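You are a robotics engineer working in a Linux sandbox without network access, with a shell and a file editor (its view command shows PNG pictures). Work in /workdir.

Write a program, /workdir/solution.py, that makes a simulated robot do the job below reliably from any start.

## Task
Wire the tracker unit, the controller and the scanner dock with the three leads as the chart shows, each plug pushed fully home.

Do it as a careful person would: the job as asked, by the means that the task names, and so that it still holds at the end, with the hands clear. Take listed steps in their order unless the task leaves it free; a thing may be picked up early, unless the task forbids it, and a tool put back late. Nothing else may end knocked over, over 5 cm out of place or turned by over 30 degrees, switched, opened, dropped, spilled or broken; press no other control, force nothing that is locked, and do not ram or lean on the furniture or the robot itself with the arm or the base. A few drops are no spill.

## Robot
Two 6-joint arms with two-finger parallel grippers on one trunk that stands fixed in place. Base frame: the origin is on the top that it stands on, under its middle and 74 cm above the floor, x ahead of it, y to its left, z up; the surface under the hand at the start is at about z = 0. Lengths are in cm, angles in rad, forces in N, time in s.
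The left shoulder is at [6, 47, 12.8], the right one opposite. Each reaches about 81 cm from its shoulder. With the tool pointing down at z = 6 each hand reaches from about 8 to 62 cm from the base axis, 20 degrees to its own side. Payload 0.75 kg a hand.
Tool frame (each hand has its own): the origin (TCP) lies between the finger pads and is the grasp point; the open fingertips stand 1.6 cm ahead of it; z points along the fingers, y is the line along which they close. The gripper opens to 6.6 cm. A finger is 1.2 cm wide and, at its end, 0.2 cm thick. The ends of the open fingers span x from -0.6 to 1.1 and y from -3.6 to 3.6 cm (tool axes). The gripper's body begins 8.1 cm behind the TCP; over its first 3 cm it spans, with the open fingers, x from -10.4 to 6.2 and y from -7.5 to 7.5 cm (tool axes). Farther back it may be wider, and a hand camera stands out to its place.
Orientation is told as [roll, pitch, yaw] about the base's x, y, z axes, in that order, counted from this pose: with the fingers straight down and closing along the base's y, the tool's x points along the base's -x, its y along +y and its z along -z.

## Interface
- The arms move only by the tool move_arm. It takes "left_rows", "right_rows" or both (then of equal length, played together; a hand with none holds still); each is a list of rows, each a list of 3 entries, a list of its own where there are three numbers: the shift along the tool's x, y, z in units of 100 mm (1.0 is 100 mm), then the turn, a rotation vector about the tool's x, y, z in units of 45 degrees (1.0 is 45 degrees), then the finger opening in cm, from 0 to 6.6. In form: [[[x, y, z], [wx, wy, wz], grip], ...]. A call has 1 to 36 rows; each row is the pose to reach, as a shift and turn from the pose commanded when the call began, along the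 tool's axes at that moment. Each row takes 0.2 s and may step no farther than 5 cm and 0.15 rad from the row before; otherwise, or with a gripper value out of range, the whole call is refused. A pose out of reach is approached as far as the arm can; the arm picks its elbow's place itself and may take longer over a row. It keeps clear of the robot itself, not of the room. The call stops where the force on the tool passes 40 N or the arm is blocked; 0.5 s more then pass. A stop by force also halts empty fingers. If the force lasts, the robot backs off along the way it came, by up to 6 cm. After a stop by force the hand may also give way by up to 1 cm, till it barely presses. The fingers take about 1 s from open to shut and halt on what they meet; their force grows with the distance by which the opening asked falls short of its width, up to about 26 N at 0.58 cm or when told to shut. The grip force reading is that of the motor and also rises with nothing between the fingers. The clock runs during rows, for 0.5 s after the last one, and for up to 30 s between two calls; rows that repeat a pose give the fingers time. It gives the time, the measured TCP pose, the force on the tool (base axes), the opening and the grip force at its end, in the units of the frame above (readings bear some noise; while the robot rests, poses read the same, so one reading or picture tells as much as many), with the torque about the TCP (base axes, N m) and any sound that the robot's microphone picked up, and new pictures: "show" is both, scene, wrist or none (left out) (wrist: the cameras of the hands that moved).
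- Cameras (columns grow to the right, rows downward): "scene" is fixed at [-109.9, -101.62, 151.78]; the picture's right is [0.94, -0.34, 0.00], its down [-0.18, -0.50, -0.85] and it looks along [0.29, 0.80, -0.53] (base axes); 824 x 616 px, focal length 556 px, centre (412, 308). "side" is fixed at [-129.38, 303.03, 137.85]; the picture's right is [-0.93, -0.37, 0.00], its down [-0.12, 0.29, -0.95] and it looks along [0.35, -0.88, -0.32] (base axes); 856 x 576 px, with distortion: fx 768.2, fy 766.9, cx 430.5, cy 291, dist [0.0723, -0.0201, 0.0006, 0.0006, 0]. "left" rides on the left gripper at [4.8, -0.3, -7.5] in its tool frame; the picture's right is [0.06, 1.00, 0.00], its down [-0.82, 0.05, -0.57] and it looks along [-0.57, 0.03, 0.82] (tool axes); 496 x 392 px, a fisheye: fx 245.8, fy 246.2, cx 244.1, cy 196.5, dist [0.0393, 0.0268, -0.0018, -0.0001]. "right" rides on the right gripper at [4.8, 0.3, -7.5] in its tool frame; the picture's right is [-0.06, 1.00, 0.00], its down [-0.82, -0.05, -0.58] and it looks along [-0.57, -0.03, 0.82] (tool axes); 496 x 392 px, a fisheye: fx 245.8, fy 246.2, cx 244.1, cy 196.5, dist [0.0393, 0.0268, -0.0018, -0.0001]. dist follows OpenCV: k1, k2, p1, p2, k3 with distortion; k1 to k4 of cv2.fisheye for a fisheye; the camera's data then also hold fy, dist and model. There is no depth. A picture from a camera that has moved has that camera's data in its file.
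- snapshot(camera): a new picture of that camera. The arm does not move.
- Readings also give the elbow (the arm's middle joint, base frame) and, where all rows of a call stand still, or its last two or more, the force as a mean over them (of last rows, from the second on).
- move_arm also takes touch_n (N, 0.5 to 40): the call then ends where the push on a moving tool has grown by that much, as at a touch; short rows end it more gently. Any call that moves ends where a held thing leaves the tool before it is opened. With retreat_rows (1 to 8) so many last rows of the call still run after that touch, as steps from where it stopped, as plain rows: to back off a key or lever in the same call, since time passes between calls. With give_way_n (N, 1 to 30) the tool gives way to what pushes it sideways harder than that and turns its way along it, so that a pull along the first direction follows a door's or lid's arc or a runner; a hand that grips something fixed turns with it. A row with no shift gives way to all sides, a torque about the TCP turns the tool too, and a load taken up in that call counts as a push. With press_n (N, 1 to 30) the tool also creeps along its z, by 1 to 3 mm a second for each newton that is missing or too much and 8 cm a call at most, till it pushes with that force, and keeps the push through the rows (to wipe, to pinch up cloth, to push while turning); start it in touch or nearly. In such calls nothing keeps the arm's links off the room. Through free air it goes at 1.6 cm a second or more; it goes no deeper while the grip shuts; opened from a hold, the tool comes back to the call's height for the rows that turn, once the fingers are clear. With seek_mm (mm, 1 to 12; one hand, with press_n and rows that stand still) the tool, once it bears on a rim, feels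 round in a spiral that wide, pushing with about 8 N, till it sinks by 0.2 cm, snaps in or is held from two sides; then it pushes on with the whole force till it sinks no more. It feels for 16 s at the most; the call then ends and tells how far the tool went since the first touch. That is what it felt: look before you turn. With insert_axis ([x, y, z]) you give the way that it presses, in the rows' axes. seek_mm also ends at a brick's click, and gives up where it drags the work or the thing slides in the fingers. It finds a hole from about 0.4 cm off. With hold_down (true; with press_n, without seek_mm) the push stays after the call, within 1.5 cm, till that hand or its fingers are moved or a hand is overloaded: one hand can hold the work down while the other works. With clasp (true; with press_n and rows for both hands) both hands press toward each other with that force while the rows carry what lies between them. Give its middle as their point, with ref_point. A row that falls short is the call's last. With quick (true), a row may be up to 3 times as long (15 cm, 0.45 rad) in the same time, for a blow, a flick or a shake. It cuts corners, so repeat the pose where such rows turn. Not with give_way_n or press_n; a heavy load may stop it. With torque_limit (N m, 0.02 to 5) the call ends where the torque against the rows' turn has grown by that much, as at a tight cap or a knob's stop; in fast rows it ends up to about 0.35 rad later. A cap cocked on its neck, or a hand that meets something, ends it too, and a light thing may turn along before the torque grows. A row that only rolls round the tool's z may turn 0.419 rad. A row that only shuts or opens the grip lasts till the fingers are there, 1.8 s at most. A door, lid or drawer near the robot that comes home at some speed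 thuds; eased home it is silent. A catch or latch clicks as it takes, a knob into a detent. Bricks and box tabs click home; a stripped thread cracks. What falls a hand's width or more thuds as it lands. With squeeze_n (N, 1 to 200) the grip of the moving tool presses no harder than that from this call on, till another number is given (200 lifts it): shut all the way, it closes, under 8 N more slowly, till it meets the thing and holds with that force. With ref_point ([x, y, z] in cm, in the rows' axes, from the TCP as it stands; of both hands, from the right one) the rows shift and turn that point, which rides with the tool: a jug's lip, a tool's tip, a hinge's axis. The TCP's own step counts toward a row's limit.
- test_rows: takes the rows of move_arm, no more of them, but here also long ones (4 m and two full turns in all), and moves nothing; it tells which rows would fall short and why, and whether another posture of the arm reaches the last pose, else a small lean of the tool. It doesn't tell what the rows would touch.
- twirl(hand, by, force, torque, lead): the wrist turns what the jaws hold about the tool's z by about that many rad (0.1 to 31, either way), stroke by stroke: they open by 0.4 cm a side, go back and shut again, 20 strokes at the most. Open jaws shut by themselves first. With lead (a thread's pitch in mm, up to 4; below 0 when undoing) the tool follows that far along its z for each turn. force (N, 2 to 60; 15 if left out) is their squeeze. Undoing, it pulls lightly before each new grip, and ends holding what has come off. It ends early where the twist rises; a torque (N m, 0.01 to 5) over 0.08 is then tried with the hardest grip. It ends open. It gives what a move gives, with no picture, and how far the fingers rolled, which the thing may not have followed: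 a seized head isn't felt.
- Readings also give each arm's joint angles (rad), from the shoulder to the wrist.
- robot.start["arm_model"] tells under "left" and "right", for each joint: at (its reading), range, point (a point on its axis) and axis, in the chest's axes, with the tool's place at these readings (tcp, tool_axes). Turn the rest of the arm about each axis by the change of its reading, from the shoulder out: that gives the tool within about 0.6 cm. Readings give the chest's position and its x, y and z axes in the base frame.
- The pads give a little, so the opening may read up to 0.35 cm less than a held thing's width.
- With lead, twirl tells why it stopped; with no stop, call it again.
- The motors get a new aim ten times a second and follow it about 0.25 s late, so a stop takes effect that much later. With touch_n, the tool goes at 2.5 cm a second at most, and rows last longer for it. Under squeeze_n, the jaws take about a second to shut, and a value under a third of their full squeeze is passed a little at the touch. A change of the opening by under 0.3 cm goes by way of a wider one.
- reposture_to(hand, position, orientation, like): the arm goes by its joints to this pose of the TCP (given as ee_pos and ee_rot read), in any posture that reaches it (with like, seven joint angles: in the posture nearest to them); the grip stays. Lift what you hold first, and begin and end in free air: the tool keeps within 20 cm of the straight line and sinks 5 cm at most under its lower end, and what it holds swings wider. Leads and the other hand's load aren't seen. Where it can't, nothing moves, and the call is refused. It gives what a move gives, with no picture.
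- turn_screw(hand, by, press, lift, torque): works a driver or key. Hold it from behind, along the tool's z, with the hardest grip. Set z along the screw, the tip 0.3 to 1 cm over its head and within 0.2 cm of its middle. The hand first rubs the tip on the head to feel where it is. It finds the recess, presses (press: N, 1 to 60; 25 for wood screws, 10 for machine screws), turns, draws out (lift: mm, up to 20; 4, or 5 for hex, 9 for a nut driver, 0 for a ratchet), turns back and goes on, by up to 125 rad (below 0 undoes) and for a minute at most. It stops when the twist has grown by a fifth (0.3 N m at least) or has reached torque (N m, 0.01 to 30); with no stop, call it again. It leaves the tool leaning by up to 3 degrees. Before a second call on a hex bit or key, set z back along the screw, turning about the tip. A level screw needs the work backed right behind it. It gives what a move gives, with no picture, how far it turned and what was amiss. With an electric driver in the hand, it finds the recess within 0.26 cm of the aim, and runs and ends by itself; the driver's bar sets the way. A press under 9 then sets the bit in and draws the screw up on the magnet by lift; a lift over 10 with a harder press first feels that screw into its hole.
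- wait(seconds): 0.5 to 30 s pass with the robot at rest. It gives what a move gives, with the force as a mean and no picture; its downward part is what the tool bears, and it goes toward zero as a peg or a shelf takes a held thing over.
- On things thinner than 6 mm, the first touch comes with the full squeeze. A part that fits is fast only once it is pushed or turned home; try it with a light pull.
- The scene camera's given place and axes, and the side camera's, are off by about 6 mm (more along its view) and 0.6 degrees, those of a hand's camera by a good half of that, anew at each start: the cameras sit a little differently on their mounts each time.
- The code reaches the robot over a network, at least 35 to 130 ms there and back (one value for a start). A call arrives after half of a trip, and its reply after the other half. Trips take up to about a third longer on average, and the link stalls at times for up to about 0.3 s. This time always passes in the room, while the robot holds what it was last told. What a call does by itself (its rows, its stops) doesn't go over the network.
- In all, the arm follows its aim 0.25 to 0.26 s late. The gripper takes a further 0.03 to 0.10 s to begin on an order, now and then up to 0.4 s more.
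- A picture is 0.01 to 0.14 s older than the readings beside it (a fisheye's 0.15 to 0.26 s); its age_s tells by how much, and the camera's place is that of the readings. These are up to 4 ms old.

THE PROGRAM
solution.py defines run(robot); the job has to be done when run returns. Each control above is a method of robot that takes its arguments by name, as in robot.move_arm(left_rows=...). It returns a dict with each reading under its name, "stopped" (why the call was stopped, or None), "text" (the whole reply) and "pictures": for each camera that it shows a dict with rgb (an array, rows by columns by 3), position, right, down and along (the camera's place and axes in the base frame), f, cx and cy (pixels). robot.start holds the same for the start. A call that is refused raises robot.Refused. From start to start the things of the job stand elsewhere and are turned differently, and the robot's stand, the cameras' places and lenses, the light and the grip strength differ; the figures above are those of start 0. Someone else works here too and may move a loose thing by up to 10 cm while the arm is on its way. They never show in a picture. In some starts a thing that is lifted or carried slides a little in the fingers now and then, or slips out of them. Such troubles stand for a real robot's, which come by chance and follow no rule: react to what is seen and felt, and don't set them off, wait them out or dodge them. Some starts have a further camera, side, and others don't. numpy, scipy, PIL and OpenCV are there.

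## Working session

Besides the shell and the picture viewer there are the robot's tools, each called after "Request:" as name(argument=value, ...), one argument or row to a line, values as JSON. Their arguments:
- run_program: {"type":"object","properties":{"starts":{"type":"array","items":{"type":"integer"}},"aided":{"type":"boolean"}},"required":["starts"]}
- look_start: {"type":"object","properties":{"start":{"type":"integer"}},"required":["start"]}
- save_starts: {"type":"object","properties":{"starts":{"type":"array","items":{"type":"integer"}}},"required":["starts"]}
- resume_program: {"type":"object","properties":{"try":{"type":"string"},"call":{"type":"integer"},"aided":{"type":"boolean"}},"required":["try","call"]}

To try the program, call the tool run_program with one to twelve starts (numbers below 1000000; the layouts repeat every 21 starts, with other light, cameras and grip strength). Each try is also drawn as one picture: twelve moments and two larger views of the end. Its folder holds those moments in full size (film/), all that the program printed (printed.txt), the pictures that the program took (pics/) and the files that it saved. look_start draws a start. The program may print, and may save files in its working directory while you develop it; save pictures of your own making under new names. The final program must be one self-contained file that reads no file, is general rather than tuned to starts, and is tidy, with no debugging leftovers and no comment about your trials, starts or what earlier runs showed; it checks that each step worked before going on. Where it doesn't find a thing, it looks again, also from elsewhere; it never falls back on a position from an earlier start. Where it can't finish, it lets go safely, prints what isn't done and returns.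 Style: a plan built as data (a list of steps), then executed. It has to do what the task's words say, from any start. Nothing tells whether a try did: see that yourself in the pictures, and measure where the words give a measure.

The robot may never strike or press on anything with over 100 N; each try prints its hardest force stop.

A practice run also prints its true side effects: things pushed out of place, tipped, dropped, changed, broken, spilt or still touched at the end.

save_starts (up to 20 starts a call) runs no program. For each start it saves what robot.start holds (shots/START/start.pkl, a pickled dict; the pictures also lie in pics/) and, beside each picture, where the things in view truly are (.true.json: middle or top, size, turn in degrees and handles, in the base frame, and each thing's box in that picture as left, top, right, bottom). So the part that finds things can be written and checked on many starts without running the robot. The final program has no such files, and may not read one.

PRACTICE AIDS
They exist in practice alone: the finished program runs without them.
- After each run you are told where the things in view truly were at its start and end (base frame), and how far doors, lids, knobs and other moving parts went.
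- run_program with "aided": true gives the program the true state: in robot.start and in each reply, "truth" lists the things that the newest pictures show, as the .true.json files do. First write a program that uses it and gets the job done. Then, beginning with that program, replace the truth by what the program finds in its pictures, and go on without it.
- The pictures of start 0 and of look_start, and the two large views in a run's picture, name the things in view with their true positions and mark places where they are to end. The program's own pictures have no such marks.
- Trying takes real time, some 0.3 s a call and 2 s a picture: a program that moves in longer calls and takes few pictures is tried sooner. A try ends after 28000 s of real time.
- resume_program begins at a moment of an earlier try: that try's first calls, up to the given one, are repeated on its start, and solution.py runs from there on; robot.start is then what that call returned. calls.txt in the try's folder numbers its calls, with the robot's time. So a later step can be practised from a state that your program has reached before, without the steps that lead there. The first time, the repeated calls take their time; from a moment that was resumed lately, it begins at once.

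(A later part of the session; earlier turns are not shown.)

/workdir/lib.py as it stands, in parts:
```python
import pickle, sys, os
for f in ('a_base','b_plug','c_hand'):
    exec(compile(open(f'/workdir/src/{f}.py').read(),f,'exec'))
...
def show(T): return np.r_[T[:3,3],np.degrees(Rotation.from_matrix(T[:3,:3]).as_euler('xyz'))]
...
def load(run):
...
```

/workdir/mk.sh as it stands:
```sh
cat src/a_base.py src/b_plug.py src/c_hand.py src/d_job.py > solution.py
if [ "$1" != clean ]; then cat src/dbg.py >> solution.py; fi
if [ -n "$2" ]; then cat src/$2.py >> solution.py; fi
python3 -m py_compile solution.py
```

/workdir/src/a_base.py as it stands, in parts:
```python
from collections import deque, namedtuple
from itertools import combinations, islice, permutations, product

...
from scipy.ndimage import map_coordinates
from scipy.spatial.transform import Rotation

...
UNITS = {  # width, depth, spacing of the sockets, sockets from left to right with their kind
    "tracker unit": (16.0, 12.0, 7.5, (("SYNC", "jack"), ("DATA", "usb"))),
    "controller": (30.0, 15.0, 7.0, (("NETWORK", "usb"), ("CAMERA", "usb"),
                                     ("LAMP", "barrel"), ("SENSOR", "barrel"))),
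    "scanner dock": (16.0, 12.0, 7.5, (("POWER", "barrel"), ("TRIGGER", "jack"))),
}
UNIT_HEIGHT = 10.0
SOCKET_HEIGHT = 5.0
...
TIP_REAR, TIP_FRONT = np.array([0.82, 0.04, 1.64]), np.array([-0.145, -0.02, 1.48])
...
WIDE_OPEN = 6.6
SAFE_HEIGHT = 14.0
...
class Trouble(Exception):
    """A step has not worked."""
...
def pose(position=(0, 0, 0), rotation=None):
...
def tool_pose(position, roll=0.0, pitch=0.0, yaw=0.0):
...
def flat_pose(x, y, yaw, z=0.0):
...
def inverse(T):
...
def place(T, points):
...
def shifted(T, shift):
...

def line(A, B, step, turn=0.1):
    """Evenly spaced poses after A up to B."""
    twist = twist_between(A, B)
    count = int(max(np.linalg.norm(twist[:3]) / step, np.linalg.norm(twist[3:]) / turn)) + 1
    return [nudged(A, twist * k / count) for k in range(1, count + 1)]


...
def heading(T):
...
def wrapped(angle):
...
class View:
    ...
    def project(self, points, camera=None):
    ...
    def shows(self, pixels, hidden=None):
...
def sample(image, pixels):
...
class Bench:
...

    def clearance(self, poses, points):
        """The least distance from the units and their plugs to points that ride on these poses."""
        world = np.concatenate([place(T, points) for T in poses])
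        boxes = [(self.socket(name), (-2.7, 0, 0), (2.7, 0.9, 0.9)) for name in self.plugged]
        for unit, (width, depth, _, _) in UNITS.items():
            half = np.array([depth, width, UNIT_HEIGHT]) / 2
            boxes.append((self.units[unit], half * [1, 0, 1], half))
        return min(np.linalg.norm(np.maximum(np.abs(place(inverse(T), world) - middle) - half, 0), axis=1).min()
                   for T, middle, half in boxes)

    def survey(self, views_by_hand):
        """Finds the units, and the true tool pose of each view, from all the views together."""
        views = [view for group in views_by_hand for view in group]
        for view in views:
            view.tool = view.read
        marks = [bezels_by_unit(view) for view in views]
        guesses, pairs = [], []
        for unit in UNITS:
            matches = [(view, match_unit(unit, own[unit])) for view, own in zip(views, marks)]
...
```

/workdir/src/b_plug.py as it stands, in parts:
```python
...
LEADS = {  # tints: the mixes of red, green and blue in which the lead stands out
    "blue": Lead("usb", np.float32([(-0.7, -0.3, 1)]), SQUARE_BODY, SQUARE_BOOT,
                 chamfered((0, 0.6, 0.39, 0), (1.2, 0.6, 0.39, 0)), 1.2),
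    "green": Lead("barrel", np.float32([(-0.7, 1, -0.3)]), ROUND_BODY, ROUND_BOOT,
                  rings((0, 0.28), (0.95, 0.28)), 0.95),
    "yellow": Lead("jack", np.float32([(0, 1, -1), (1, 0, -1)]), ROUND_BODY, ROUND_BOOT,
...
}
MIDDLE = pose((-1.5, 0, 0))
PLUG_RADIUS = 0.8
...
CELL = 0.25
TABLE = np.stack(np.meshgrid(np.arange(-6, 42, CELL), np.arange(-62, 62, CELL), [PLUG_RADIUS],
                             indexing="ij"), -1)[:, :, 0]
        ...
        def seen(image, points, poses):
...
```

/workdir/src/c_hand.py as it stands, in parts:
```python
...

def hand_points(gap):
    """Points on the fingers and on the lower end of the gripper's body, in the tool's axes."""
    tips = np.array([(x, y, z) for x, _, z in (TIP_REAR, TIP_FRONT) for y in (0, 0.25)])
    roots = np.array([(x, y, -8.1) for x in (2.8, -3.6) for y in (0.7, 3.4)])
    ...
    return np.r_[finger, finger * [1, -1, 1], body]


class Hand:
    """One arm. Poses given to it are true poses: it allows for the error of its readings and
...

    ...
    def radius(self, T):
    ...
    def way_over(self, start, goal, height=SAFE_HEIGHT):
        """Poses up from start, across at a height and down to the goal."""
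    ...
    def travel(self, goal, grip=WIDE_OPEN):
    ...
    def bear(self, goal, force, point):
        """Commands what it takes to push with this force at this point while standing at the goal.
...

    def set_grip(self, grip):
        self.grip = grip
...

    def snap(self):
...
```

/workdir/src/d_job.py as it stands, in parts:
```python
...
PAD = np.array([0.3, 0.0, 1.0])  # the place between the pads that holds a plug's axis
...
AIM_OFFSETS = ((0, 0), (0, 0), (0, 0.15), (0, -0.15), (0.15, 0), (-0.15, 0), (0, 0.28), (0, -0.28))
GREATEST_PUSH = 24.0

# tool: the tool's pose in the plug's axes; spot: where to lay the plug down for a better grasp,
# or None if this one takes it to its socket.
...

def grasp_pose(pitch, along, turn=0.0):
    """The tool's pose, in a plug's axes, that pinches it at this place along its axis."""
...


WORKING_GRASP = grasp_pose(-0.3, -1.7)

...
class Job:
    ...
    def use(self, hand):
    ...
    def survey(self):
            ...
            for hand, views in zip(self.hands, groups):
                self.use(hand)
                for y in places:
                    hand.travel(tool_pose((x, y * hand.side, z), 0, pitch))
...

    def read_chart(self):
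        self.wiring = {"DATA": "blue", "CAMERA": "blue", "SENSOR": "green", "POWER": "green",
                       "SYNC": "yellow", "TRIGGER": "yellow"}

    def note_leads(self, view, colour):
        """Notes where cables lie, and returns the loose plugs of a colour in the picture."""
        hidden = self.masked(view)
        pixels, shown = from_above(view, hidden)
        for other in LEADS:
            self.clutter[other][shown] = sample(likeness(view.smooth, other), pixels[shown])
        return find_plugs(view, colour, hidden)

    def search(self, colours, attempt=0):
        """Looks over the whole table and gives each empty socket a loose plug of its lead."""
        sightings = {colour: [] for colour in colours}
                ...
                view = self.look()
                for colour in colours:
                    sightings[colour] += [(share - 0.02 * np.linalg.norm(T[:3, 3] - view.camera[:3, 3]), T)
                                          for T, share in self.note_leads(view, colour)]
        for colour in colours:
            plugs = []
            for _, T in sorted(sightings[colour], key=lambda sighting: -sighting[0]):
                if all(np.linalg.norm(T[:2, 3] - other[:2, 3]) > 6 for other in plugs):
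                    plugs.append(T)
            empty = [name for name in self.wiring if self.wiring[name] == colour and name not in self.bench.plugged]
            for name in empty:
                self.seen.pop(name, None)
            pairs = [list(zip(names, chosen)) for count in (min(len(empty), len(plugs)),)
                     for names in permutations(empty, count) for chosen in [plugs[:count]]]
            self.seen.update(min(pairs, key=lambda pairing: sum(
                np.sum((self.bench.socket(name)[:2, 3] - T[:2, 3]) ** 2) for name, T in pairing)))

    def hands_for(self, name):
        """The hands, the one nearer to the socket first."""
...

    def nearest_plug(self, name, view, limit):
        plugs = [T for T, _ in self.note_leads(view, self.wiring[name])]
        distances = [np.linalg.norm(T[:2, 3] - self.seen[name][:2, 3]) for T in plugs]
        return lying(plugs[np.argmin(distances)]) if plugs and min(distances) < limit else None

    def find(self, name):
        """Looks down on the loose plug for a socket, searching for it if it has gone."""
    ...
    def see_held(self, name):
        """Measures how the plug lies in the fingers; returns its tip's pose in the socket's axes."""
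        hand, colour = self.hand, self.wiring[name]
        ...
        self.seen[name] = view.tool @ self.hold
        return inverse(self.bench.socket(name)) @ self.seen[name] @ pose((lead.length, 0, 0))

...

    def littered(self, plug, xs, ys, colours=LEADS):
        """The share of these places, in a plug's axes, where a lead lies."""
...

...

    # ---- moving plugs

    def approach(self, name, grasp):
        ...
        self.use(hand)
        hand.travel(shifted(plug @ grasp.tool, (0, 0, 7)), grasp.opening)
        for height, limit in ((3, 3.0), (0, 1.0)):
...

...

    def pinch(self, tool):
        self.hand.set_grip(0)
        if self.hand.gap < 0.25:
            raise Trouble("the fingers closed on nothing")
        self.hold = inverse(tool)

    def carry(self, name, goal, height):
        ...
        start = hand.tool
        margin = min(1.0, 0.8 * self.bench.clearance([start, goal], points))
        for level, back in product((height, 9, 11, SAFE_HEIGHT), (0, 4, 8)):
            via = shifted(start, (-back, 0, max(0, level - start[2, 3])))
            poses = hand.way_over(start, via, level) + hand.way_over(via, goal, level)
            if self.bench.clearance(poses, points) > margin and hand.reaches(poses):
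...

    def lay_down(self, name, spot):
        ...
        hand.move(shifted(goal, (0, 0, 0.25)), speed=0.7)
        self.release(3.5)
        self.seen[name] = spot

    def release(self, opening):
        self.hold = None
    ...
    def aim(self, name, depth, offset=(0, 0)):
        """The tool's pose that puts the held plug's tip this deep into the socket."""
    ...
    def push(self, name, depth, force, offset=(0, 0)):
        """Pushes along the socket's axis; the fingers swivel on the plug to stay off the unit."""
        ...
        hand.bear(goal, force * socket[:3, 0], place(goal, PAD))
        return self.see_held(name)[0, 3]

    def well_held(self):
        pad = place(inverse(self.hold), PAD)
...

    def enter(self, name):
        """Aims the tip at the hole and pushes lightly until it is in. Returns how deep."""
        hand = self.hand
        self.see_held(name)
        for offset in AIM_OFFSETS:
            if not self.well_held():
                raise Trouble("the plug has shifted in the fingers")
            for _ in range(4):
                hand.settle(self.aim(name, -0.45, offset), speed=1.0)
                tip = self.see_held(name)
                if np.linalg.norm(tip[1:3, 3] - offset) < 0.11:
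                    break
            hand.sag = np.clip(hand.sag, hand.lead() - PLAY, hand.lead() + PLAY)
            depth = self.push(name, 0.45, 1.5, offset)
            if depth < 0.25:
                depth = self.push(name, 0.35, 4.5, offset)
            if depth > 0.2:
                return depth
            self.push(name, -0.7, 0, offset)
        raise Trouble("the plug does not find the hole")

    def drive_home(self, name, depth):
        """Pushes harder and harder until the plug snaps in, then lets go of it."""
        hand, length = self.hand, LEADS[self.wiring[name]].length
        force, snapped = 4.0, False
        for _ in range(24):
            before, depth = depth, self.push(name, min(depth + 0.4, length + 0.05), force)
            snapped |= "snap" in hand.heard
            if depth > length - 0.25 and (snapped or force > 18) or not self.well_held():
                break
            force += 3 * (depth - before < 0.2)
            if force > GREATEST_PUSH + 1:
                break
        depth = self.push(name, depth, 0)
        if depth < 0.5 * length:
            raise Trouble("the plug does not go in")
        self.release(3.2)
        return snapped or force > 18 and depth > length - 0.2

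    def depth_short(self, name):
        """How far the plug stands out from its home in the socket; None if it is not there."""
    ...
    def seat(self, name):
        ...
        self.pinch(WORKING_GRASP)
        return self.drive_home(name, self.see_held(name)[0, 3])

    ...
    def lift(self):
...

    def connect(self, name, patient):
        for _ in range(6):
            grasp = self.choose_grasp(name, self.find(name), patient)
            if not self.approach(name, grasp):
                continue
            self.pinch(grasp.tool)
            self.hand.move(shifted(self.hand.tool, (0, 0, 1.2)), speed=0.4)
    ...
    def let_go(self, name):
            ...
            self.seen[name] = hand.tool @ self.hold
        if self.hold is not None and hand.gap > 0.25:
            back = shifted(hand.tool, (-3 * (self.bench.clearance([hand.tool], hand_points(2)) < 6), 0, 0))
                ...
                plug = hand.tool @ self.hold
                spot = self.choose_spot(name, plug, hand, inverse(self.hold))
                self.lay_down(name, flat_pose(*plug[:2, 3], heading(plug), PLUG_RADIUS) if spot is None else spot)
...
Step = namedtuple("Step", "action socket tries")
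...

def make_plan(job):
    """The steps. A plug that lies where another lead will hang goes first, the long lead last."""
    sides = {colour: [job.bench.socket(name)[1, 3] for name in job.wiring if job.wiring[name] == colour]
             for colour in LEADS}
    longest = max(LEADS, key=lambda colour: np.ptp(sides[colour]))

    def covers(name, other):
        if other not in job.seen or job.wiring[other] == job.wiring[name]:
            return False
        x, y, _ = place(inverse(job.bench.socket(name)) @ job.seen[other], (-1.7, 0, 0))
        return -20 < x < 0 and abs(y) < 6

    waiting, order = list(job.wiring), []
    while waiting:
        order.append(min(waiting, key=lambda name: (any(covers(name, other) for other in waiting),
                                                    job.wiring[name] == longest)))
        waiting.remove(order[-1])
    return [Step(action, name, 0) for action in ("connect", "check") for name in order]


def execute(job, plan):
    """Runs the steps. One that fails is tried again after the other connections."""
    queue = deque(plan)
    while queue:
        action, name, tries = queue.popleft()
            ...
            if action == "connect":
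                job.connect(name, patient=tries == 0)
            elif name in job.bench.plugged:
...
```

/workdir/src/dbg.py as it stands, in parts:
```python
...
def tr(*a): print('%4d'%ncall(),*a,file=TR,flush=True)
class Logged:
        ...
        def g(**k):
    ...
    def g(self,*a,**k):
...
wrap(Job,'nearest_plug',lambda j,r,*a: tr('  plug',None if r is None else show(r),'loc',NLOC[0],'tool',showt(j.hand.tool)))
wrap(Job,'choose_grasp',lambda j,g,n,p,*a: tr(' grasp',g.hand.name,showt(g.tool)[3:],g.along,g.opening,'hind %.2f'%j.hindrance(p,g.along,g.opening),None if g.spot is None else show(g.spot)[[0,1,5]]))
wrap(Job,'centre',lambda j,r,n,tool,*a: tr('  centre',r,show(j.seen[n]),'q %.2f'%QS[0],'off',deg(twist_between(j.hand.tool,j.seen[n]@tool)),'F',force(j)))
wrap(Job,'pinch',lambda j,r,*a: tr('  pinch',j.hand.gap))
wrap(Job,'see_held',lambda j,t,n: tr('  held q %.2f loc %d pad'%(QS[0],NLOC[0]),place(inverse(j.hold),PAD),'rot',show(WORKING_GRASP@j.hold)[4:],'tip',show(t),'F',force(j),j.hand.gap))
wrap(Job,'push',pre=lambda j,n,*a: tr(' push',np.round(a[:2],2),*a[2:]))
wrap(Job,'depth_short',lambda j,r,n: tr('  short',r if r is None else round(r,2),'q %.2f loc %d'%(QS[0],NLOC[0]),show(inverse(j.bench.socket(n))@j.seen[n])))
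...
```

View /tmp/a.png

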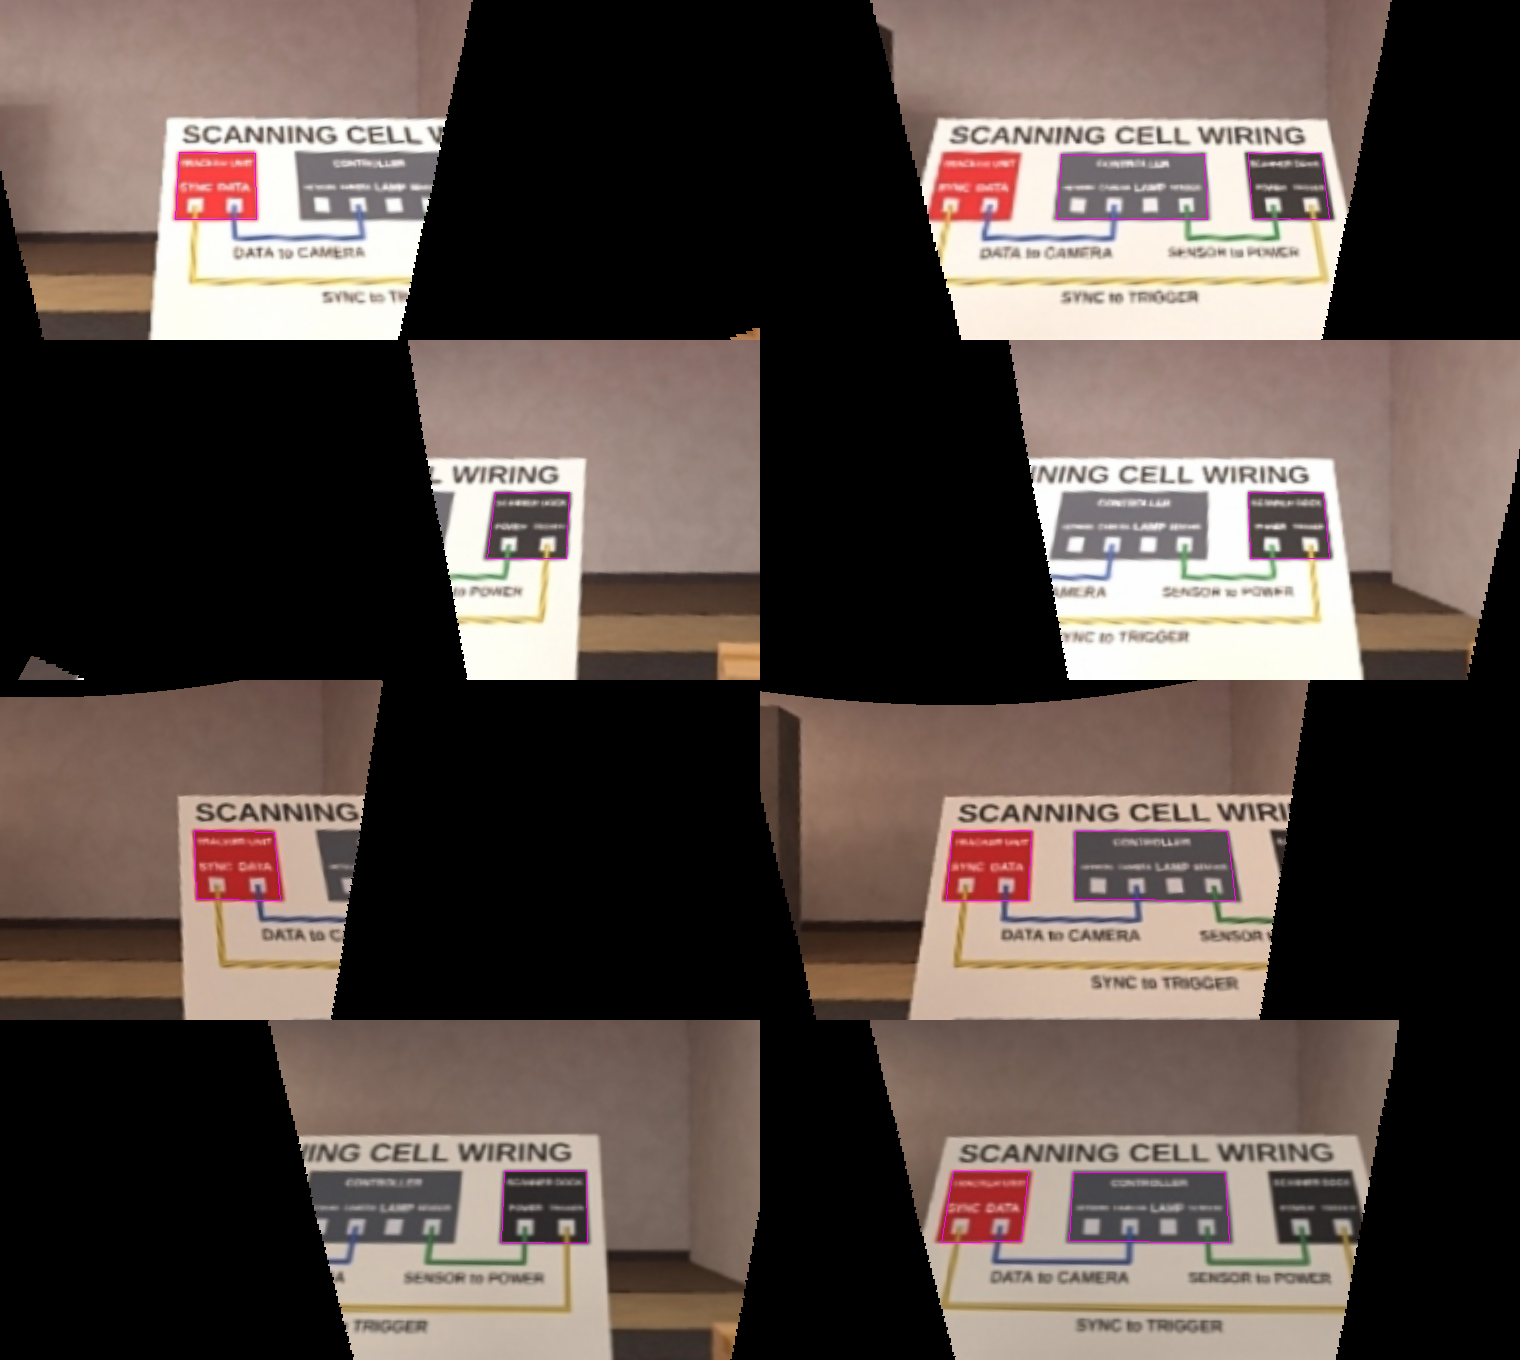

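```bash
cd /workdir; mkdir -p old; cp -r src old/src_015; cat > src/b_chart.py <<'EOF'
# ------------------------------------------------------------------------------------- chart

CHART_CELL = 0.1


def chart_picture(view, controller):
    """The picture redrawn upright and without distortion, on a wall behind the controller."""
    z, y = np.meshgrid(np.arange(38, 4, -CHART_CELL), np.arange(38, -38, -CHART_CELL), indexing="ij")
    pixels = view.project(place(controller, np.stack([np.full_like(y, 34), y, z], -1)))
    image = cv2.remap(view.smooth, *pixels.astype(np.float32).transpose(2, 0, 1), cv2.INTER_LINEAR)
    return image * view.shows(pixels)[..., None]


def on_panel(image, corners, across, up):
    """The colours on a grid of places, given as shares of a panel's width and height."""
    across, up = (share[..., None] for share in np.meshgrid(across, up))
    lower, upper = (corners[a] * (1 - across) + corners[b] * across for a, b in ((0, 1), (3, 2)))
    return np.stack([sample(image[..., c], lower * (1 - up) + upper * up) for c in range(3)], -1)


def find_panels(image):
    """The dark boxes on white paper that stand for units: {unit: corners, from the lower left}."""
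    paper, panels = np.percentile(image.min(2), 94), {}
    dark = (image.min(2) < 0.62 * paper).astype(np.uint8)
    for operation, size in ((cv2.MORPH_OPEN, 3), (cv2.MORPH_CLOSE, 5)):
        dark = cv2.morphologyEx(dark, operation, np.ones((size, size)))
    for outline in cv2.findContours(dark, cv2.RETR_LIST, cv2.CHAIN_APPROX_SIMPLE)[0]:
        if 0 < cv2.contourArea(outline, True) < 12 / CHART_CELL ** 2:  # lettering and sockets
            cv2.fillPoly(dark, [outline], 1)
    dark = cv2.morphologyEx(dark, cv2.MORPH_OPEN, np.ones((25, 25)))
    for outline in cv2.findContours(dark, cv2.RETR_LIST, cv2.CHAIN_APPROX_NONE)[0]:
        points = np.float32(outline[:, 0])
        corners = points[np.argmax(points @ [[-1, 1, 1, -1], [1, 1, -1, -1]], 0)]
        width, height = np.linalg.norm(corners[[1, 3]] - corners[0], axis=1) * CHART_CELL
        if not (4 < height < 11 and 0.8 * height < width < 4 * height
                and abs(cv2.contourArea(outline) / cv2.contourArea(corners) - 1) < 0.15):
            continue
        steps = np.linspace(0.15, 0.85, 8)
        beside = on_panel(image, corners, [-0.8 / width, 1 + 0.8 / width], steps)
        red, green, _ = np.median(on_panel(image, corners, steps, steps), (0, 1))
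        if np.median(beside, 0).min() > 0.7 * paper:
            panels["tracker unit" if red > 1.8 * green else
                   "controller" if width > 1.7 * height else "scanner dock"] = corners
    return panels


def lines_on_chart(view, controller):
    """For each socket on the panels in view, whether a line in its lead's colour leaves it."""
    image, lines = chart_picture(view, controller), {}
    for unit, corners in find_panels(image).items():
        sockets = UNITS[unit][3]
        for k, (name, _) in enumerate(sockets):
            across = (k + np.linspace(0.1, 0.9, 30)) / len(sockets)
            strip = on_panel(image, corners, across, np.linspace(-0.16, -0.04, 6)).mean(0)
            tints = LEADS[COLOUR_FOR[name]].tints
            lines[name] = np.min(strip / np.median(strip, 0) @ tints.T, 1).max() > 0.08
    return lines


EOF
python3 - <<'EOF'
import re
p='src/b_plug.py'; s=open(p).read()
s=s.replace('''MIDDLE = pose((-1.5, 0, 0))''','''COLOUR_FOR = {name: colour for *_, sockets in UNITS.values() for name, kind in sockets
              for colour, lead in LEADS.items() if lead.kind == kind}
MIDDLE = pose((-1.5, 0, 0))''')
open(p,'w').write(s)

p='src/a_base.py'; s=open(p).read()
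s=s.replace("from itertools import combinations, islice, permutations, product","from itertools import combinations, islice, product")
s=s.replace("from scipy.spatial.transform","from scipy.optimize import linear_sum_assignment\nfrom scipy.spatial.transform")
a=s.index('    def clearance('); b=s.index('    def survey(')
s=s[:a]+'''    def clearance(self, poses, points):
        """The least distance from the units and their plugs to points that ride on these poses;
        below zero inside them."""
        world = np.concatenate([place(T, points) for T in poses])
        boxes = [(self.socket(name), (-2.7, 0, 0), (2.7, 0.9, 0.9)) for name in self.plugged]
        for unit, (width, depth, _, _) in UNITS.items():
            boxes.append((self.units[unit], (depth / 2, 0, 0), (depth / 2, width / 2, UNIT_HEIGHT)))
        out = np.array([np.abs(place(inverse(T), world) - middle) - half for T, middle, half in boxes])
        return np.min(np.linalg.norm(np.maximum(out, 0), axis=2) + np.minimum(out.max(2), 0))

'''+s[b:]
open(p,'w').write(s)

p='src/c_hand.py'; s=open(p).read()
a=s.index('def hand_points'); b=s.index('class Hand')
s=s[:a]+'''def box_points(*spans):
    return np.array(list(product(*(np.linspace(a, b, int((b - a) / 1.5) + 2) for a, b in spans))))


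GRIPPER_BODY = np.r_[box_points((-2.7, 2.9), (-7.5, 7.5), (-9, -7.9)),  # the rail
                     box_points((-10.4, -2.7), (-2.6, 2.6), (-11.5, -10.4)),  # the box at the front
                     box_points((3, 6.4), (-1.4, 1.4), (-8, -6.8))]  # the camera


def hand_points(gap):
    """Points on the fingers and on the lower side of the gripper's body, in the tool's axes."""
    tips, roots = (np.array([(x, y, z) for x, z in np.linspace(rear, front, 3) for y in ys])
                   for rear, front, ys in ((TIP_REAR[::2], TIP_FRONT[::2], (0, 0.25)),
                                           ((2.8, -8.1), (-3.6, -8.1), (0.5, 3.4))))
    finger = np.linspace(tips, roots, 16).reshape(-1, 3) + [0, gap / 2, 0]
    return np.r_[finger, finger * [1, -1, 1], GRIPPER_BODY]


'''+s[b:]
s=s.replace('''    def set_grip(''','''    def poise(self, goal):
        """Comes to rest at a goal in free air, and notes the joints' sag there."""
        self.bear(goal, np.zeros(3), goal[:3, 3])
        self.sag = np.clip(self.lead(), -0.04, 0.04)

    def set_grip(''')
open(p,'w').write(s)

p='src/d_job.py'; s=open(p).read()
a=s.index('# tool: the tool'); b=s.index('def grasp_pose')
s=s[:a]+'''# tool and held: the tool's pose in the plug's axes, before and after the fingers have turned the
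# plug square to them. spot: where to lay the plug down for a better grasp, or None if this one
# takes it to its socket.
Grasp = namedtuple("Grasp", "hand tool held opening spot")


'''+s[b:]
a=s.index('    def read_chart'); b=s.index('    def note_leads')
s=s[:a]+'''    def read_chart(self):
        """Rules out the sockets that no line leaves, until two are left for each lead."""
        controller, lines = self.bench.units["controller"], {}
        self.use(min(self.hands, key=lambda hand: hand.radius(controller)))
        for yaw, x in product((0, 0.25, -0.25), (0, 5, -6)):
            self.hand.travel(controller @ tool_pose((x, 0, 19), 0, -0.58, yaw))
            lines.update(lines_on_chart(self.hand.snap(), controller))
            wiring = {name: colour for name, colour in COLOUR_FOR.items() if lines.get(name, True)}
            if sorted(wiring.values()) == sorted(2 * list(LEADS)):
                self.wiring = wiring
                return
        raise Trouble("the chart cannot be read")

'''+s[b:]
a=s.index('''        for colour in colours:
            plugs = []'''); b=s.index('    def hands_for')
s=s[:a]+'''        for colour in colours:
            self.assign(colour, [T for _, T in sorted(sightings[colour], key=lambda entry: -entry[0])])

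    def assign(self, colour, sightings):
        """Gives each empty socket of a lead the nearer of its plugs; the best sightings are first."""
        empty = [name for name in self.wiring
                 if self.wiring[name] == colour and name not in self.bench.plugged]
        plugs = []
        for T in sightings:
            if len(plugs) < len(empty) and all(distance(T, other) > 6 for other in plugs):
                plugs.append(T)
        for name in empty:
            self.seen.pop(name, None)
        costs = [[distance(self.bench.socket(name), T) ** 2 for T in plugs] for name in empty]
        self.seen.update({empty[i]: plugs[j] for i, j in zip(*linear_sum_assignment(costs))})

'''+s[b:]
s=s.replace("distances = [np.linalg.norm(T[:2, 3] - self.seen[name][:2, 3]) for T in plugs]","distances = [distance(T, self.seen[name]) for T in plugs]")
a=s.index('    def littered('); b=s.index('    # ---- moving plugs')
s=s[:a]+'''    def littered(self, points, colours=LEADS):
        """The share of these places on the table where a lead lies."""
        cells = (points[:, :2] - TABLE[0, 0, :2]) / CELL
        return np.mean(np.max([sample(self.clutter[colour], cells[:, ::-1]) for colour in colours], 0))

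    def hindrance(self, plug, along, skew, opening):
        """How much lies beside a plug where the fingers would come down and close."""
        half = opening / 2 + 0.5
        swept = place(flat_pose(along, 0, skew), list(product(np.linspace(-0.8, 0.8, 7),
                                                              np.linspace(-half, half, 25), [0])))
        own_width = np.where((-3.6 < swept[:, 0]) & (swept[:, 0] < 0.6), 1.3, 0.9)
        return self.littered(place(plug, swept[np.abs(swept[:, 1]) > own_width]))

    def fits(self, tool, opening, margin=0.6):
        """Whether the hand can come down to this pose and shut, clear of units and their plugs."""
        above = [shifted(tool, (0, 0, z)) for z in (0, 1.5, 3, 5, 8)]
        return min(self.bench.clearance(above, hand_points(opening)),
                   self.bench.clearance([tool], hand_points(1.0))) > margin

    def reaches(self, hand, *tools):
        poses = [hand.tool]
        for tool in tools:
            poses += hand.way_over(poses[-1], tool, SAFE_HEIGHT if len(poses) == 1 else 8)
        return hand.reaches(poses[1:])

    def free_spots(self, name, plug):
        """Places from which the working grasp can take a plug to this socket, the best first."""
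        socket, inserter = self.bench.socket(name), self.hands_for(name)[0]
        others = [colour for colour in LEADS if colour != self.wiring[name]]
        area, spots = box_points((-4, 1), (-2.5, 2.5), (0, 0)), []
        area = np.r_[area, area + 0.4, area - 0.4]
        for x, y, turn in product(np.arange(-20, -5, 2.0), np.arange(-18, 19, 2.0), (0, 0.5, -0.5, 1, -1)):
            spot = socket @ flat_pose(x, y, turn, PLUG_RADIUS - SOCKET_HEIGHT)
            taking, way = spot @ WORKING_GRASP, distance(spot, plug)
            if 22 < inserter.radius(taking) < 54 and distance(taking, np.eye(4)) > 15 and way > 2.5:
                cost = 0.3 * way + 0.2 * np.hypot(x + 10, y) + 2 * abs(turn)
                cost += 2 * abs(wrapped(heading(spot) - heading(plug)))
                spots.append((cost + 60 * self.littered(place(spot, area), others), spot))
        return [spot for _, spot in sorted(spots, key=lambda entry: entry[0])]

    def choose_spot(self, spots, hand, start, held):
        """The best of the spots to which a hand can carry a plug from the tool's pose start."""
        usable = (spot for spot in spots[:200]
                  if self.fits(spot @ WORKING_GRASP, 4, 1.5) and self.fits(spot @ held, 3.5, 1.0))
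        return next((spot for spot in islice(usable, 0, 16, 3) if self.reaches(hand, start, spot @ held)), None)

    def grasp_options(self, name, plug, direct):
        """Ways to pinch a plug, the best first: (tool, held, opening). Direct ones fit a socket."""
        places, pitches, flips = {-1.7: 0, -2.1: 0.4, -1.35: 0.4}, (WORKING_PITCH,), (0,)
        if not direct:
            pin = LEADS[self.wiring[name]].length
            places.update({-0.7: 0.5, -2.7: 0.5, 0.8: 1.5, max(0.8, pin - 0.7): 1.5, -3.7: 1.5, -5.0: 2})
            pitches, flips = (-0.3, -0.1, 0.1, 0.3, 0.5, -0.55), (0, np.pi)
        options = []
        for along, skew in product(places, (0, 0.4, -0.4, 0.75, -0.75)):
            widths = [(width + 1.2 * abs(np.sin(skew))) / np.cos(skew) for width in (4.0, 2.9)]
            widths = np.minimum(widths, WIDE_OPEN)
            hindrances = [self.hindrance(plug, along, skew, width) for width in widths]
            narrow = int(hindrances[1] + 0.005 < hindrances[0])
            if direct and (hindrances[narrow] > 0.03 or abs(skew) > 0.5):
                continue
            for pitch, flip in product(pitches, flips):
                cost = places[along] + 0.5 * narrow + 100 * hindrances[narrow]
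                cost += 2 * abs(pitch - WORKING_PITCH) + 3 * abs(skew) + flip
                options.append((cost, along, skew, pitch, flip, widths[narrow]))
        return ((grasp_pose(pitch, along, flip + skew), grasp_pose(pitch, along, flip), opening)
                for _, along, skew, pitch, flip, opening in sorted(options))

    def choose_grasp(self, name, plug):
        """The best way to take a plug: straight to its socket, or else to a better place."""
        socket, spots = self.bench.socket(name), None
        hands = sorted(self.hands, key=lambda hand: hand is not self.hand)
        for direct, hand in product((True, False), hands):
            if hand.radius(plug) > 59 or direct and hand.radius(socket) > 57:
                continue
            self.use(hand)
            fitting = (option for option in self.grasp_options(name, plug, direct)
                       if self.fits(plug @ option[0], option[2]))
            for tool, held, opening in islice(fitting, 150):
                start = plug @ tool @ pose((0.4, 0, 0))
                if direct and self.reaches(hand, start, socket @ held):
                    return Grasp(hand, tool, held, opening, None)
                if not direct and self.reaches(hand, start):
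                    spots = spots or self.free_spots(name, plug)
                    spot = self.choose_spot(spots, hand, start, held)
                    if spot is not None:
                        return Grasp(hand, tool, held, opening, spot)
        raise Trouble("no hand can take the plug where it lies")

'''+s[b:]
s=s.replace("WORKING_GRASP = grasp_pose(-0.3, -1.7)","WORKING_PITCH = -0.3\nWORKING_GRASP = grasp_pose(WORKING_PITCH, -1.7)")
s=s.replace('''        self.use(hand)
        hand.travel(shifted(plug @ grasp.tool''','''        hand.travel(shifted(plug @ grasp.tool''')
s=s.replace('''    def pinch(self, tool):
        self.hand.set_grip(0)
        if self.hand.gap < 0.25:
            raise Trouble("the fingers closed on nothing")
        self.hold = inverse(tool)''','''    def pinch(self, held):
        self.hand.set_grip(0)
        if self.hand.gap < EMPTY_GAP:
            raise Trouble("the fingers closed on nothing")
        self.hold = inverse(held)''')
s=s.replace("GREATEST_PUSH = 24.0","GREATEST_PUSH = 24.0\nEMPTY_GAP = 0.12")
s=s.replace('''        margin = min(1.0, 0.8 * self.bench.clearance([start, goal], points))''','''        margin = min(1.0, self.bench.clearance([start, goal], points) - 0.2)''')
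s=s.replace('''            via = shifted(start, (-back, 0, max(0, level - start[2, 3])))
            poses = hand.way_over(start, via, level) + hand.way_over(via, goal, level)''','''            via = shifted(start, (-back, 0, 0))
            poses = line(start, via, 2.5) + hand.way_over(via, goal, level)''')
s=s.replace('''        self.release(3.5)
        self.seen[name] = spot
''','''        self.release(3.5)
        self.seen[name] = spot
        self.lift()
''')
s=s.replace('''        return self.see_held(name)[0, 3]

    def well_held''','''        return self.see_held(name)

    def well_held''')
s=s.replace('''returns its tip's pose in the socket's axes."""''','''returns its tip's place in the socket's axes."""''')
s=s.replace('''        return inverse(self.bench.socket(name)) @ self.seen[name] @ pose((lead.length, 0, 0))''','''        return place(inverse(self.bench.socket(name)) @ self.seen[name], (lead.length, 0, 0))''')
a=s.index('    def enter('); b=s.index('    def depth_short')
s=s[:a]+'''    def enter(self, name):
        """Aims the tip at the hole and pushes lightly until it is in. Returns the tip's place."""
        hand = self.hand
        self.see_held(name)
        hand.poise(self.aim(name, -1.2))
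        self.see_held(name)
        for offset in AIM_OFFSETS:
            if not self.well_held():
                raise Trouble("the plug has shifted in the fingers")
            for _ in range(4):
                hand.poise(self.aim(name, -0.5, offset))
                if np.linalg.norm(self.see_held(name)[1:] - offset) < 0.1:
                    break
            for force in (1.5, 4.5, 8):
                tip = self.push(name, 0.4, force, offset)
                if tip[0] > 0.22:
                    return tip
                if tip[0] < 0.1 and np.linalg.norm(tip[1:]) > 0.3:
                    break
            self.push(name, -0.7, 0, offset)
        raise Trouble("the plug does not find the hole")

    def drive_home(self, name, tip):
        """Pushes harder and harder until the plug snaps in, then lets go of it."""
        hand, length = self.hand, LEADS[self.wiring[name]].length
        force, snapped, offset = 4.0, False, np.clip(tip[1:], -0.15, 0.15)
        for _ in range(24):
            before, tip = tip, self.push(name, min(tip[0] + 0.4, length + 0.05), force, offset)
            snapped |= "snap" in hand.heard
            if tip[0] > length - 0.25 and (snapped or force > 18) or not self.well_held():
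                break
            force += 3 * (tip[0] - before[0] < 0.2)
            if force > GREATEST_PUSH + 1:
                break
        depth = self.push(name, tip[0], 0, offset)[0]
        if depth < 0.5 * length:
            raise Trouble("the plug does not go in")
        self.release(3.2)
        return snapped or force > 18 and depth > length - 0.2

'''+s[b:]
s=s.replace("return self.drive_home(name, self.see_held(name)[0, 3])","return self.drive_home(name, self.see_held(name))")
s=s.replace("def connect(self, name, patient):","def connect(self, name):").replace("self.choose_grasp(name, self.find(name), patient)","self.choose_grasp(name, self.find(name))").replace("self.pinch(grasp.tool)","self.pinch(grasp.held)").replace("job.connect(name, patient=tries == 0)","job.connect(name)")
s=s.replace("if self.hold is not None and hand.gap > 0.25:","if self.hold is not None and hand.gap > EMPTY_GAP:")
s=s.replace("spot = self.choose_spot(name, plug, hand, inverse(self.hold))","spot = self.choose_spot(self.free_spots(name, plug), hand, hand.tool, inverse(self.hold))")
a=s.index('def make_plan'); b=s.index('def execute')
s=s[:a]+'''def make_plan(job):
    """The steps. A plug that lies where another lead will hang goes before that lead. Otherwise
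    the longest lead is last, and the plugs nearest to the trunk are first."""
    sockets = {name: job.bench.socket(name) for name in job.wiring}
    plugs = {name: job.seen.get(name, sockets[name]) @ MIDDLE for name in job.wiring}

    def cost(name):
        total = 0.002 * min(distance(plugs[name], np.eye(4)), 25)
        for other in job.wiring:
            x, y, _ = place(inverse(sockets[name]), plugs[other][:3, 3])
            if job.wiring[other] == job.wiring[name]:
                total += 0.002 * distance(sockets[name], sockets[other])
            elif other in waiting:
                total += np.clip(1 + x / 25, 0, 1) * np.clip(1.5 - abs(y) / 5, 0, 1)
        return total

    waiting, order = list(job.wiring), []
    while waiting:
        order.append(min(waiting, key=cost))
        waiting.remove(order[-1])
    return [Step(action, name, 0) for action in ("connect", "check") for name in order]


'''+s[b:]
open(p,'w').write(s)

p='src/a_base.py'; s=open(p).read()
s=s.replace('''def line(A, B''','''def distance(A, B):
    """How far two poses lie apart over the table."""
    return np.linalg.norm(A[:2, 3] - B[:2, 3])


def line(A, B''')
open(p,'w').write(s)

p='src/dbg.py'; s=open(p).read()
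s=s.replace("""g.along,g.opening,'hind %.2f'%j.hindrance(p,g.along,g.opening),""","""'along %.1f open %.1f'%(place(g.tool,PAD)[0],g.opening),""")
s=s.replace("""'tip',show(t),'F'""","""'tip',t,show(inverse(j.bench.socket(n))@j.seen[n])[4:],'F'""")
s=s.replace("pre=lambda j,n,*a: tr(' push',np.round(a[:2],2),*a[2:])","pre=lambda j,n,*a: tr(' push',np.round(a[:2],2),np.array(a[2:]))")
open(p,'w').write(s)
EOF
sed -i 's#src/b_plug.py src/c_hand.py#src/b_plug.py src/b_chart.py src/c_hand.py#' mk.sh; sed -i "s/'b_plug','c_hand'/'b_plug','b_chart','c_hand','d_job'/" lib.py; sh mk.sh; cat > /tmp/tc.py <<'EOF'
import sys,glob; sys.path.insert(0,'/workdir')
from lib import *
for run in ('014_start5','014_start7'):
    L,V,b=load(run)
    for k in (5,7,14,16):
        print(run,k,{n:int(x) for n,x in lines_on_chart(V[k],b.units['controller']).items()})
print(linear_sum_assignment([[],[]]), len(hand_points(2)))
EOF
python3 /tmp/tc.py
```

```text
014_start5 5 {'SYNC': 1, 'DATA': 1}
014_start5 7 {'POWER': 1, 'TRIGGER': 1, 'NETWORK': 0, 'CAMERA': 1, 'LAMP': 0, 'SENSOR': 1}
014_start5 14 {'POWER': 1, 'TRIGGER': 1}
014_start5 16 {'POWER': 1, 'TRIGGER': 1}
014_start7 5 {'SYNC': 1, 'DATA': 1}
014_start7 7 {'NETWORK': 0, 'CAMERA': 1, 'LAMP': 0, 'SENSOR': 1, 'SYNC': 1, 'DATA': 1}
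014_start7 14 {'POWER': 1, 'TRIGGER': 1}
014_start7 16 {'NETWORK': 0, 'CAMERA': 1, 'LAMP': 0, 'SENSOR': 1, 'SYNC': 1, 'DATA': 1}
(array([], dtype=int64), array([], dtype=int64)) 406
```

Request:
run_program(
  starts=[5,7,11,12],
)

```text
start 5: the program ran to its end; ended at 581 s after 382 calls; force stops 0; side effects: none; picture: runs/016_start5/film.png
truly, at the start (base frame, cm): blue lead middle [11.8, 26.3, 0.3]; blue plug middle [23.5, 35.2, 0.8], turned -108.0 degrees; blue plug middle [16.3, 12.3, 0.8], turned -108.0 degrees; green lead middle [6.7, -11.0, 0.3]; green plug middle [18.5, -3.1, 0.8], turned -110.0 degrees; green plug middle [10.5, -24.7, 0.8], turned -111.0 degrees; yellow lead middle [5.4, 15.7, 0.3]; yellow plug middle [21.0, 52.7, 0.8], turned -90.0 degrees; yellow plug middle [20.9, -21.4, 0.8], turned -90.0 degrees; wiring chart middle [61.2, 5.8, 13.3], turned -89.0 degrees
truly, at the end (base frame, cm): blue lead middle [18.7, 20.5, 3.2]; blue plug middle [27.0, 32.5, 4.9], turned -90.0 degrees; blue plug middle [27.0, 8.5, 5.0], turned -90.0 degrees; green lead middle [17.7, -13.7, 2.5]; green plug middle [26.9, -5.5, 5.0], turned -91.0 degrees; green plug middle [26.9, -22.5, 4.9], turned -90.0 degrees; yellow lead middle [11.9, 6.7, 1.1]; yellow plug middle [27.9, 40.0, 5.0], turned -90.0 degrees; yellow plug middle [27.9, -30.0, 5.0], turned -90.0 degrees; lead carton middle [59.0, -37.0, 3.5], turned -96.0 degrees
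all three leads are connected

start 7: the program ran to its end; ended at 618 s after 405 calls; force stops 0; side effects: none; picture: runs/016_start7/film.png
truly, at the start (base frame, cm): blue lead middle [6.3, 5.1, 0.3]; blue plug middle [19.8, 10.4, 0.8], turned -126.0 degrees; blue plug middle [6.8, -9.8, 0.8], turned -124.0 degrees; green lead middle [11.2, -13.3, 0.3]; green plug middle [21.4, -3.4, 0.8], turned -100.0 degrees; green plug middle [17.5, -26.1, 0.8], turned -100.0 degrees; yellow lead middle [7.4, -7.4, 0.3]; yellow plug middle [22.0, 29.9, 0.8], turned -87.0 degrees; yellow plug middle [23.4, -44.1, 0.8], turned -89.0 degrees
truly, at the end (base frame, cm): blue lead middle [19.1, 10.5, 2.4]; blue plug middle [27.0, 22.5, 4.9], turned -90.0 degrees; blue plug middle [27.0, -1.5, 5.0], turned -90.0 degrees; green lead middle [17.5, -24.1, 2.8]; green plug middle [26.9, -15.5, 5.0], turned -90.0 degrees; green plug middle [26.7, -32.5, 4.9], turned -90.0 degrees; yellow lead middle [14.2, -6.6, 1.3]; yellow plug middle [27.9, 30.0, 5.0], turned -90.0 degrees; yellow plug middle [27.9, -40.0, 5.0], turned -90.0 degrees; lead carton middle [59.0, -47.0, 3.5], turned -96.0 degrees
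all three leads are connected

start 11: the program ran to its end; ended at 556 s after 356 calls; force stops 0; side effects: none; picture: runs/016_start11/film.png
truly, at the start (base frame, cm): blue lead middle [7.9, 20.5, 0.3]; blue plug middle [10.7, 35.0, 0.8], turned -65.0 degrees; blue plug middle [20.6, 13.1, 0.8], turned -65.0 degrees; green lead middle [6.9, -9.7, 0.5]; green plug middle [13.6, 2.3, 0.9], turned -88.0 degrees; green plug middle [16.9, -20.4, 0.9], turned -87.0 degrees; yellow lead middle [11.4, -3.8, 0.3]; yellow plug middle [22.8, 34.4, 0.8], turned -85.0 degrees; yellow plug middle [31.4, -39.1, 0.8], turned -84.0 degrees; wiring chart middle [58.2, -0.2, 13.3], turned -81.0 degrees; lead carton middle [59.0, -37.0, 3.5], turned -96.0 degrees
truly, at the end (base frame, cm): blue lead middle [18.8, 20.4, 2.7]; blue plug middle [27.0, 32.5, 5.0], turned -90.0 degrees; blue plug middle [27.0, 8.5, 5.0], turned -90.0 degrees; green lead middle [17.7, -14.0, 2.5]; green plug middle [26.9, -5.5, 5.0], turned -90.0 degrees; green plug middle [26.7, -22.5, 5.0], turned -90.0 degrees; yellow lead middle [14.2, 5.5, 1.4]; yellow plug middle [27.8, 40.0, 5.0], turned -90.0 degrees; yellow plug middle [27.9, -30.0, 5.0], turned -90.0 degrees; lead carton middle [59.0, -37.0, 3.5], turned -96.0 degrees
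all three leads are connected

start 12: the program ran to its end; ended at 696 s after 1180 calls; force stops 0; side effects: none; picture: runs/016_start12/film.png
truly, at the start (base frame, cm): blue lead middle [9.3, 24.6, 0.3]; blue plug middle [22.6, 31.0, 0.8], turned -119.0 degrees; blue plug middle [11.0, 10.0, 0.8], turned -119.0 degrees; green lead middle [8.9, -8.6, 0.3]; green plug middle [18.4, 1.9, 0.8], turned -96.0 degrees; green plug middle [15.8, -21.0, 0.8], turned -96.0 degrees; yellow lead middle [0.5, 0.3, 0.3]; yellow plug middle [17.3, 36.7, 0.8], turned -92.0 degrees; yellow plug middle [14.8, -37.3, 0.8], turned -92.0 degrees; wiring chart middle [56.8, 4.7, 13.3], turned -89.0 degrees; lead carton middle [59.0, -37.0, 3.5], turned -96.0 degrees
truly, at the end (base frame, cm): blue lead middle [18.7, 20.5, 3.2]; blue plug middle [27.0, 32.5, 5.0], turned -90.0 degrees; blue plug middle [27.0, 8.5, 5.0], turned -90.0 degrees; green lead middle [17.5, -13.9, 3.0]; green plug middle [26.9, -5.5, 5.0], turned -90.0 degrees; green plug middle [26.9, -22.5, 5.0], turned -90.0 degrees; yellow lead middle [6.3, 2.8, 0.8]; yellow plug middle [27.9, 40.0, 5.0], turned -90.0 degrees; yellow plug middle [14.7, -37.2, 0.8], turned -103.0 degrees; lead carton middle [59.0, -37.0, 3.5], turned -96.0 degrees
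connect TRIGGER: no hand can take the plug where it lies
connect TRIGGER: no hand can take the plug where it lies
connect TRIGGER: no hand can take the plug where it lies
connect TRIGGER: no hand can take the plug where it lies
connect TRIGGER: no hand can take the plug where it lies
not connected: TRIGGER
```

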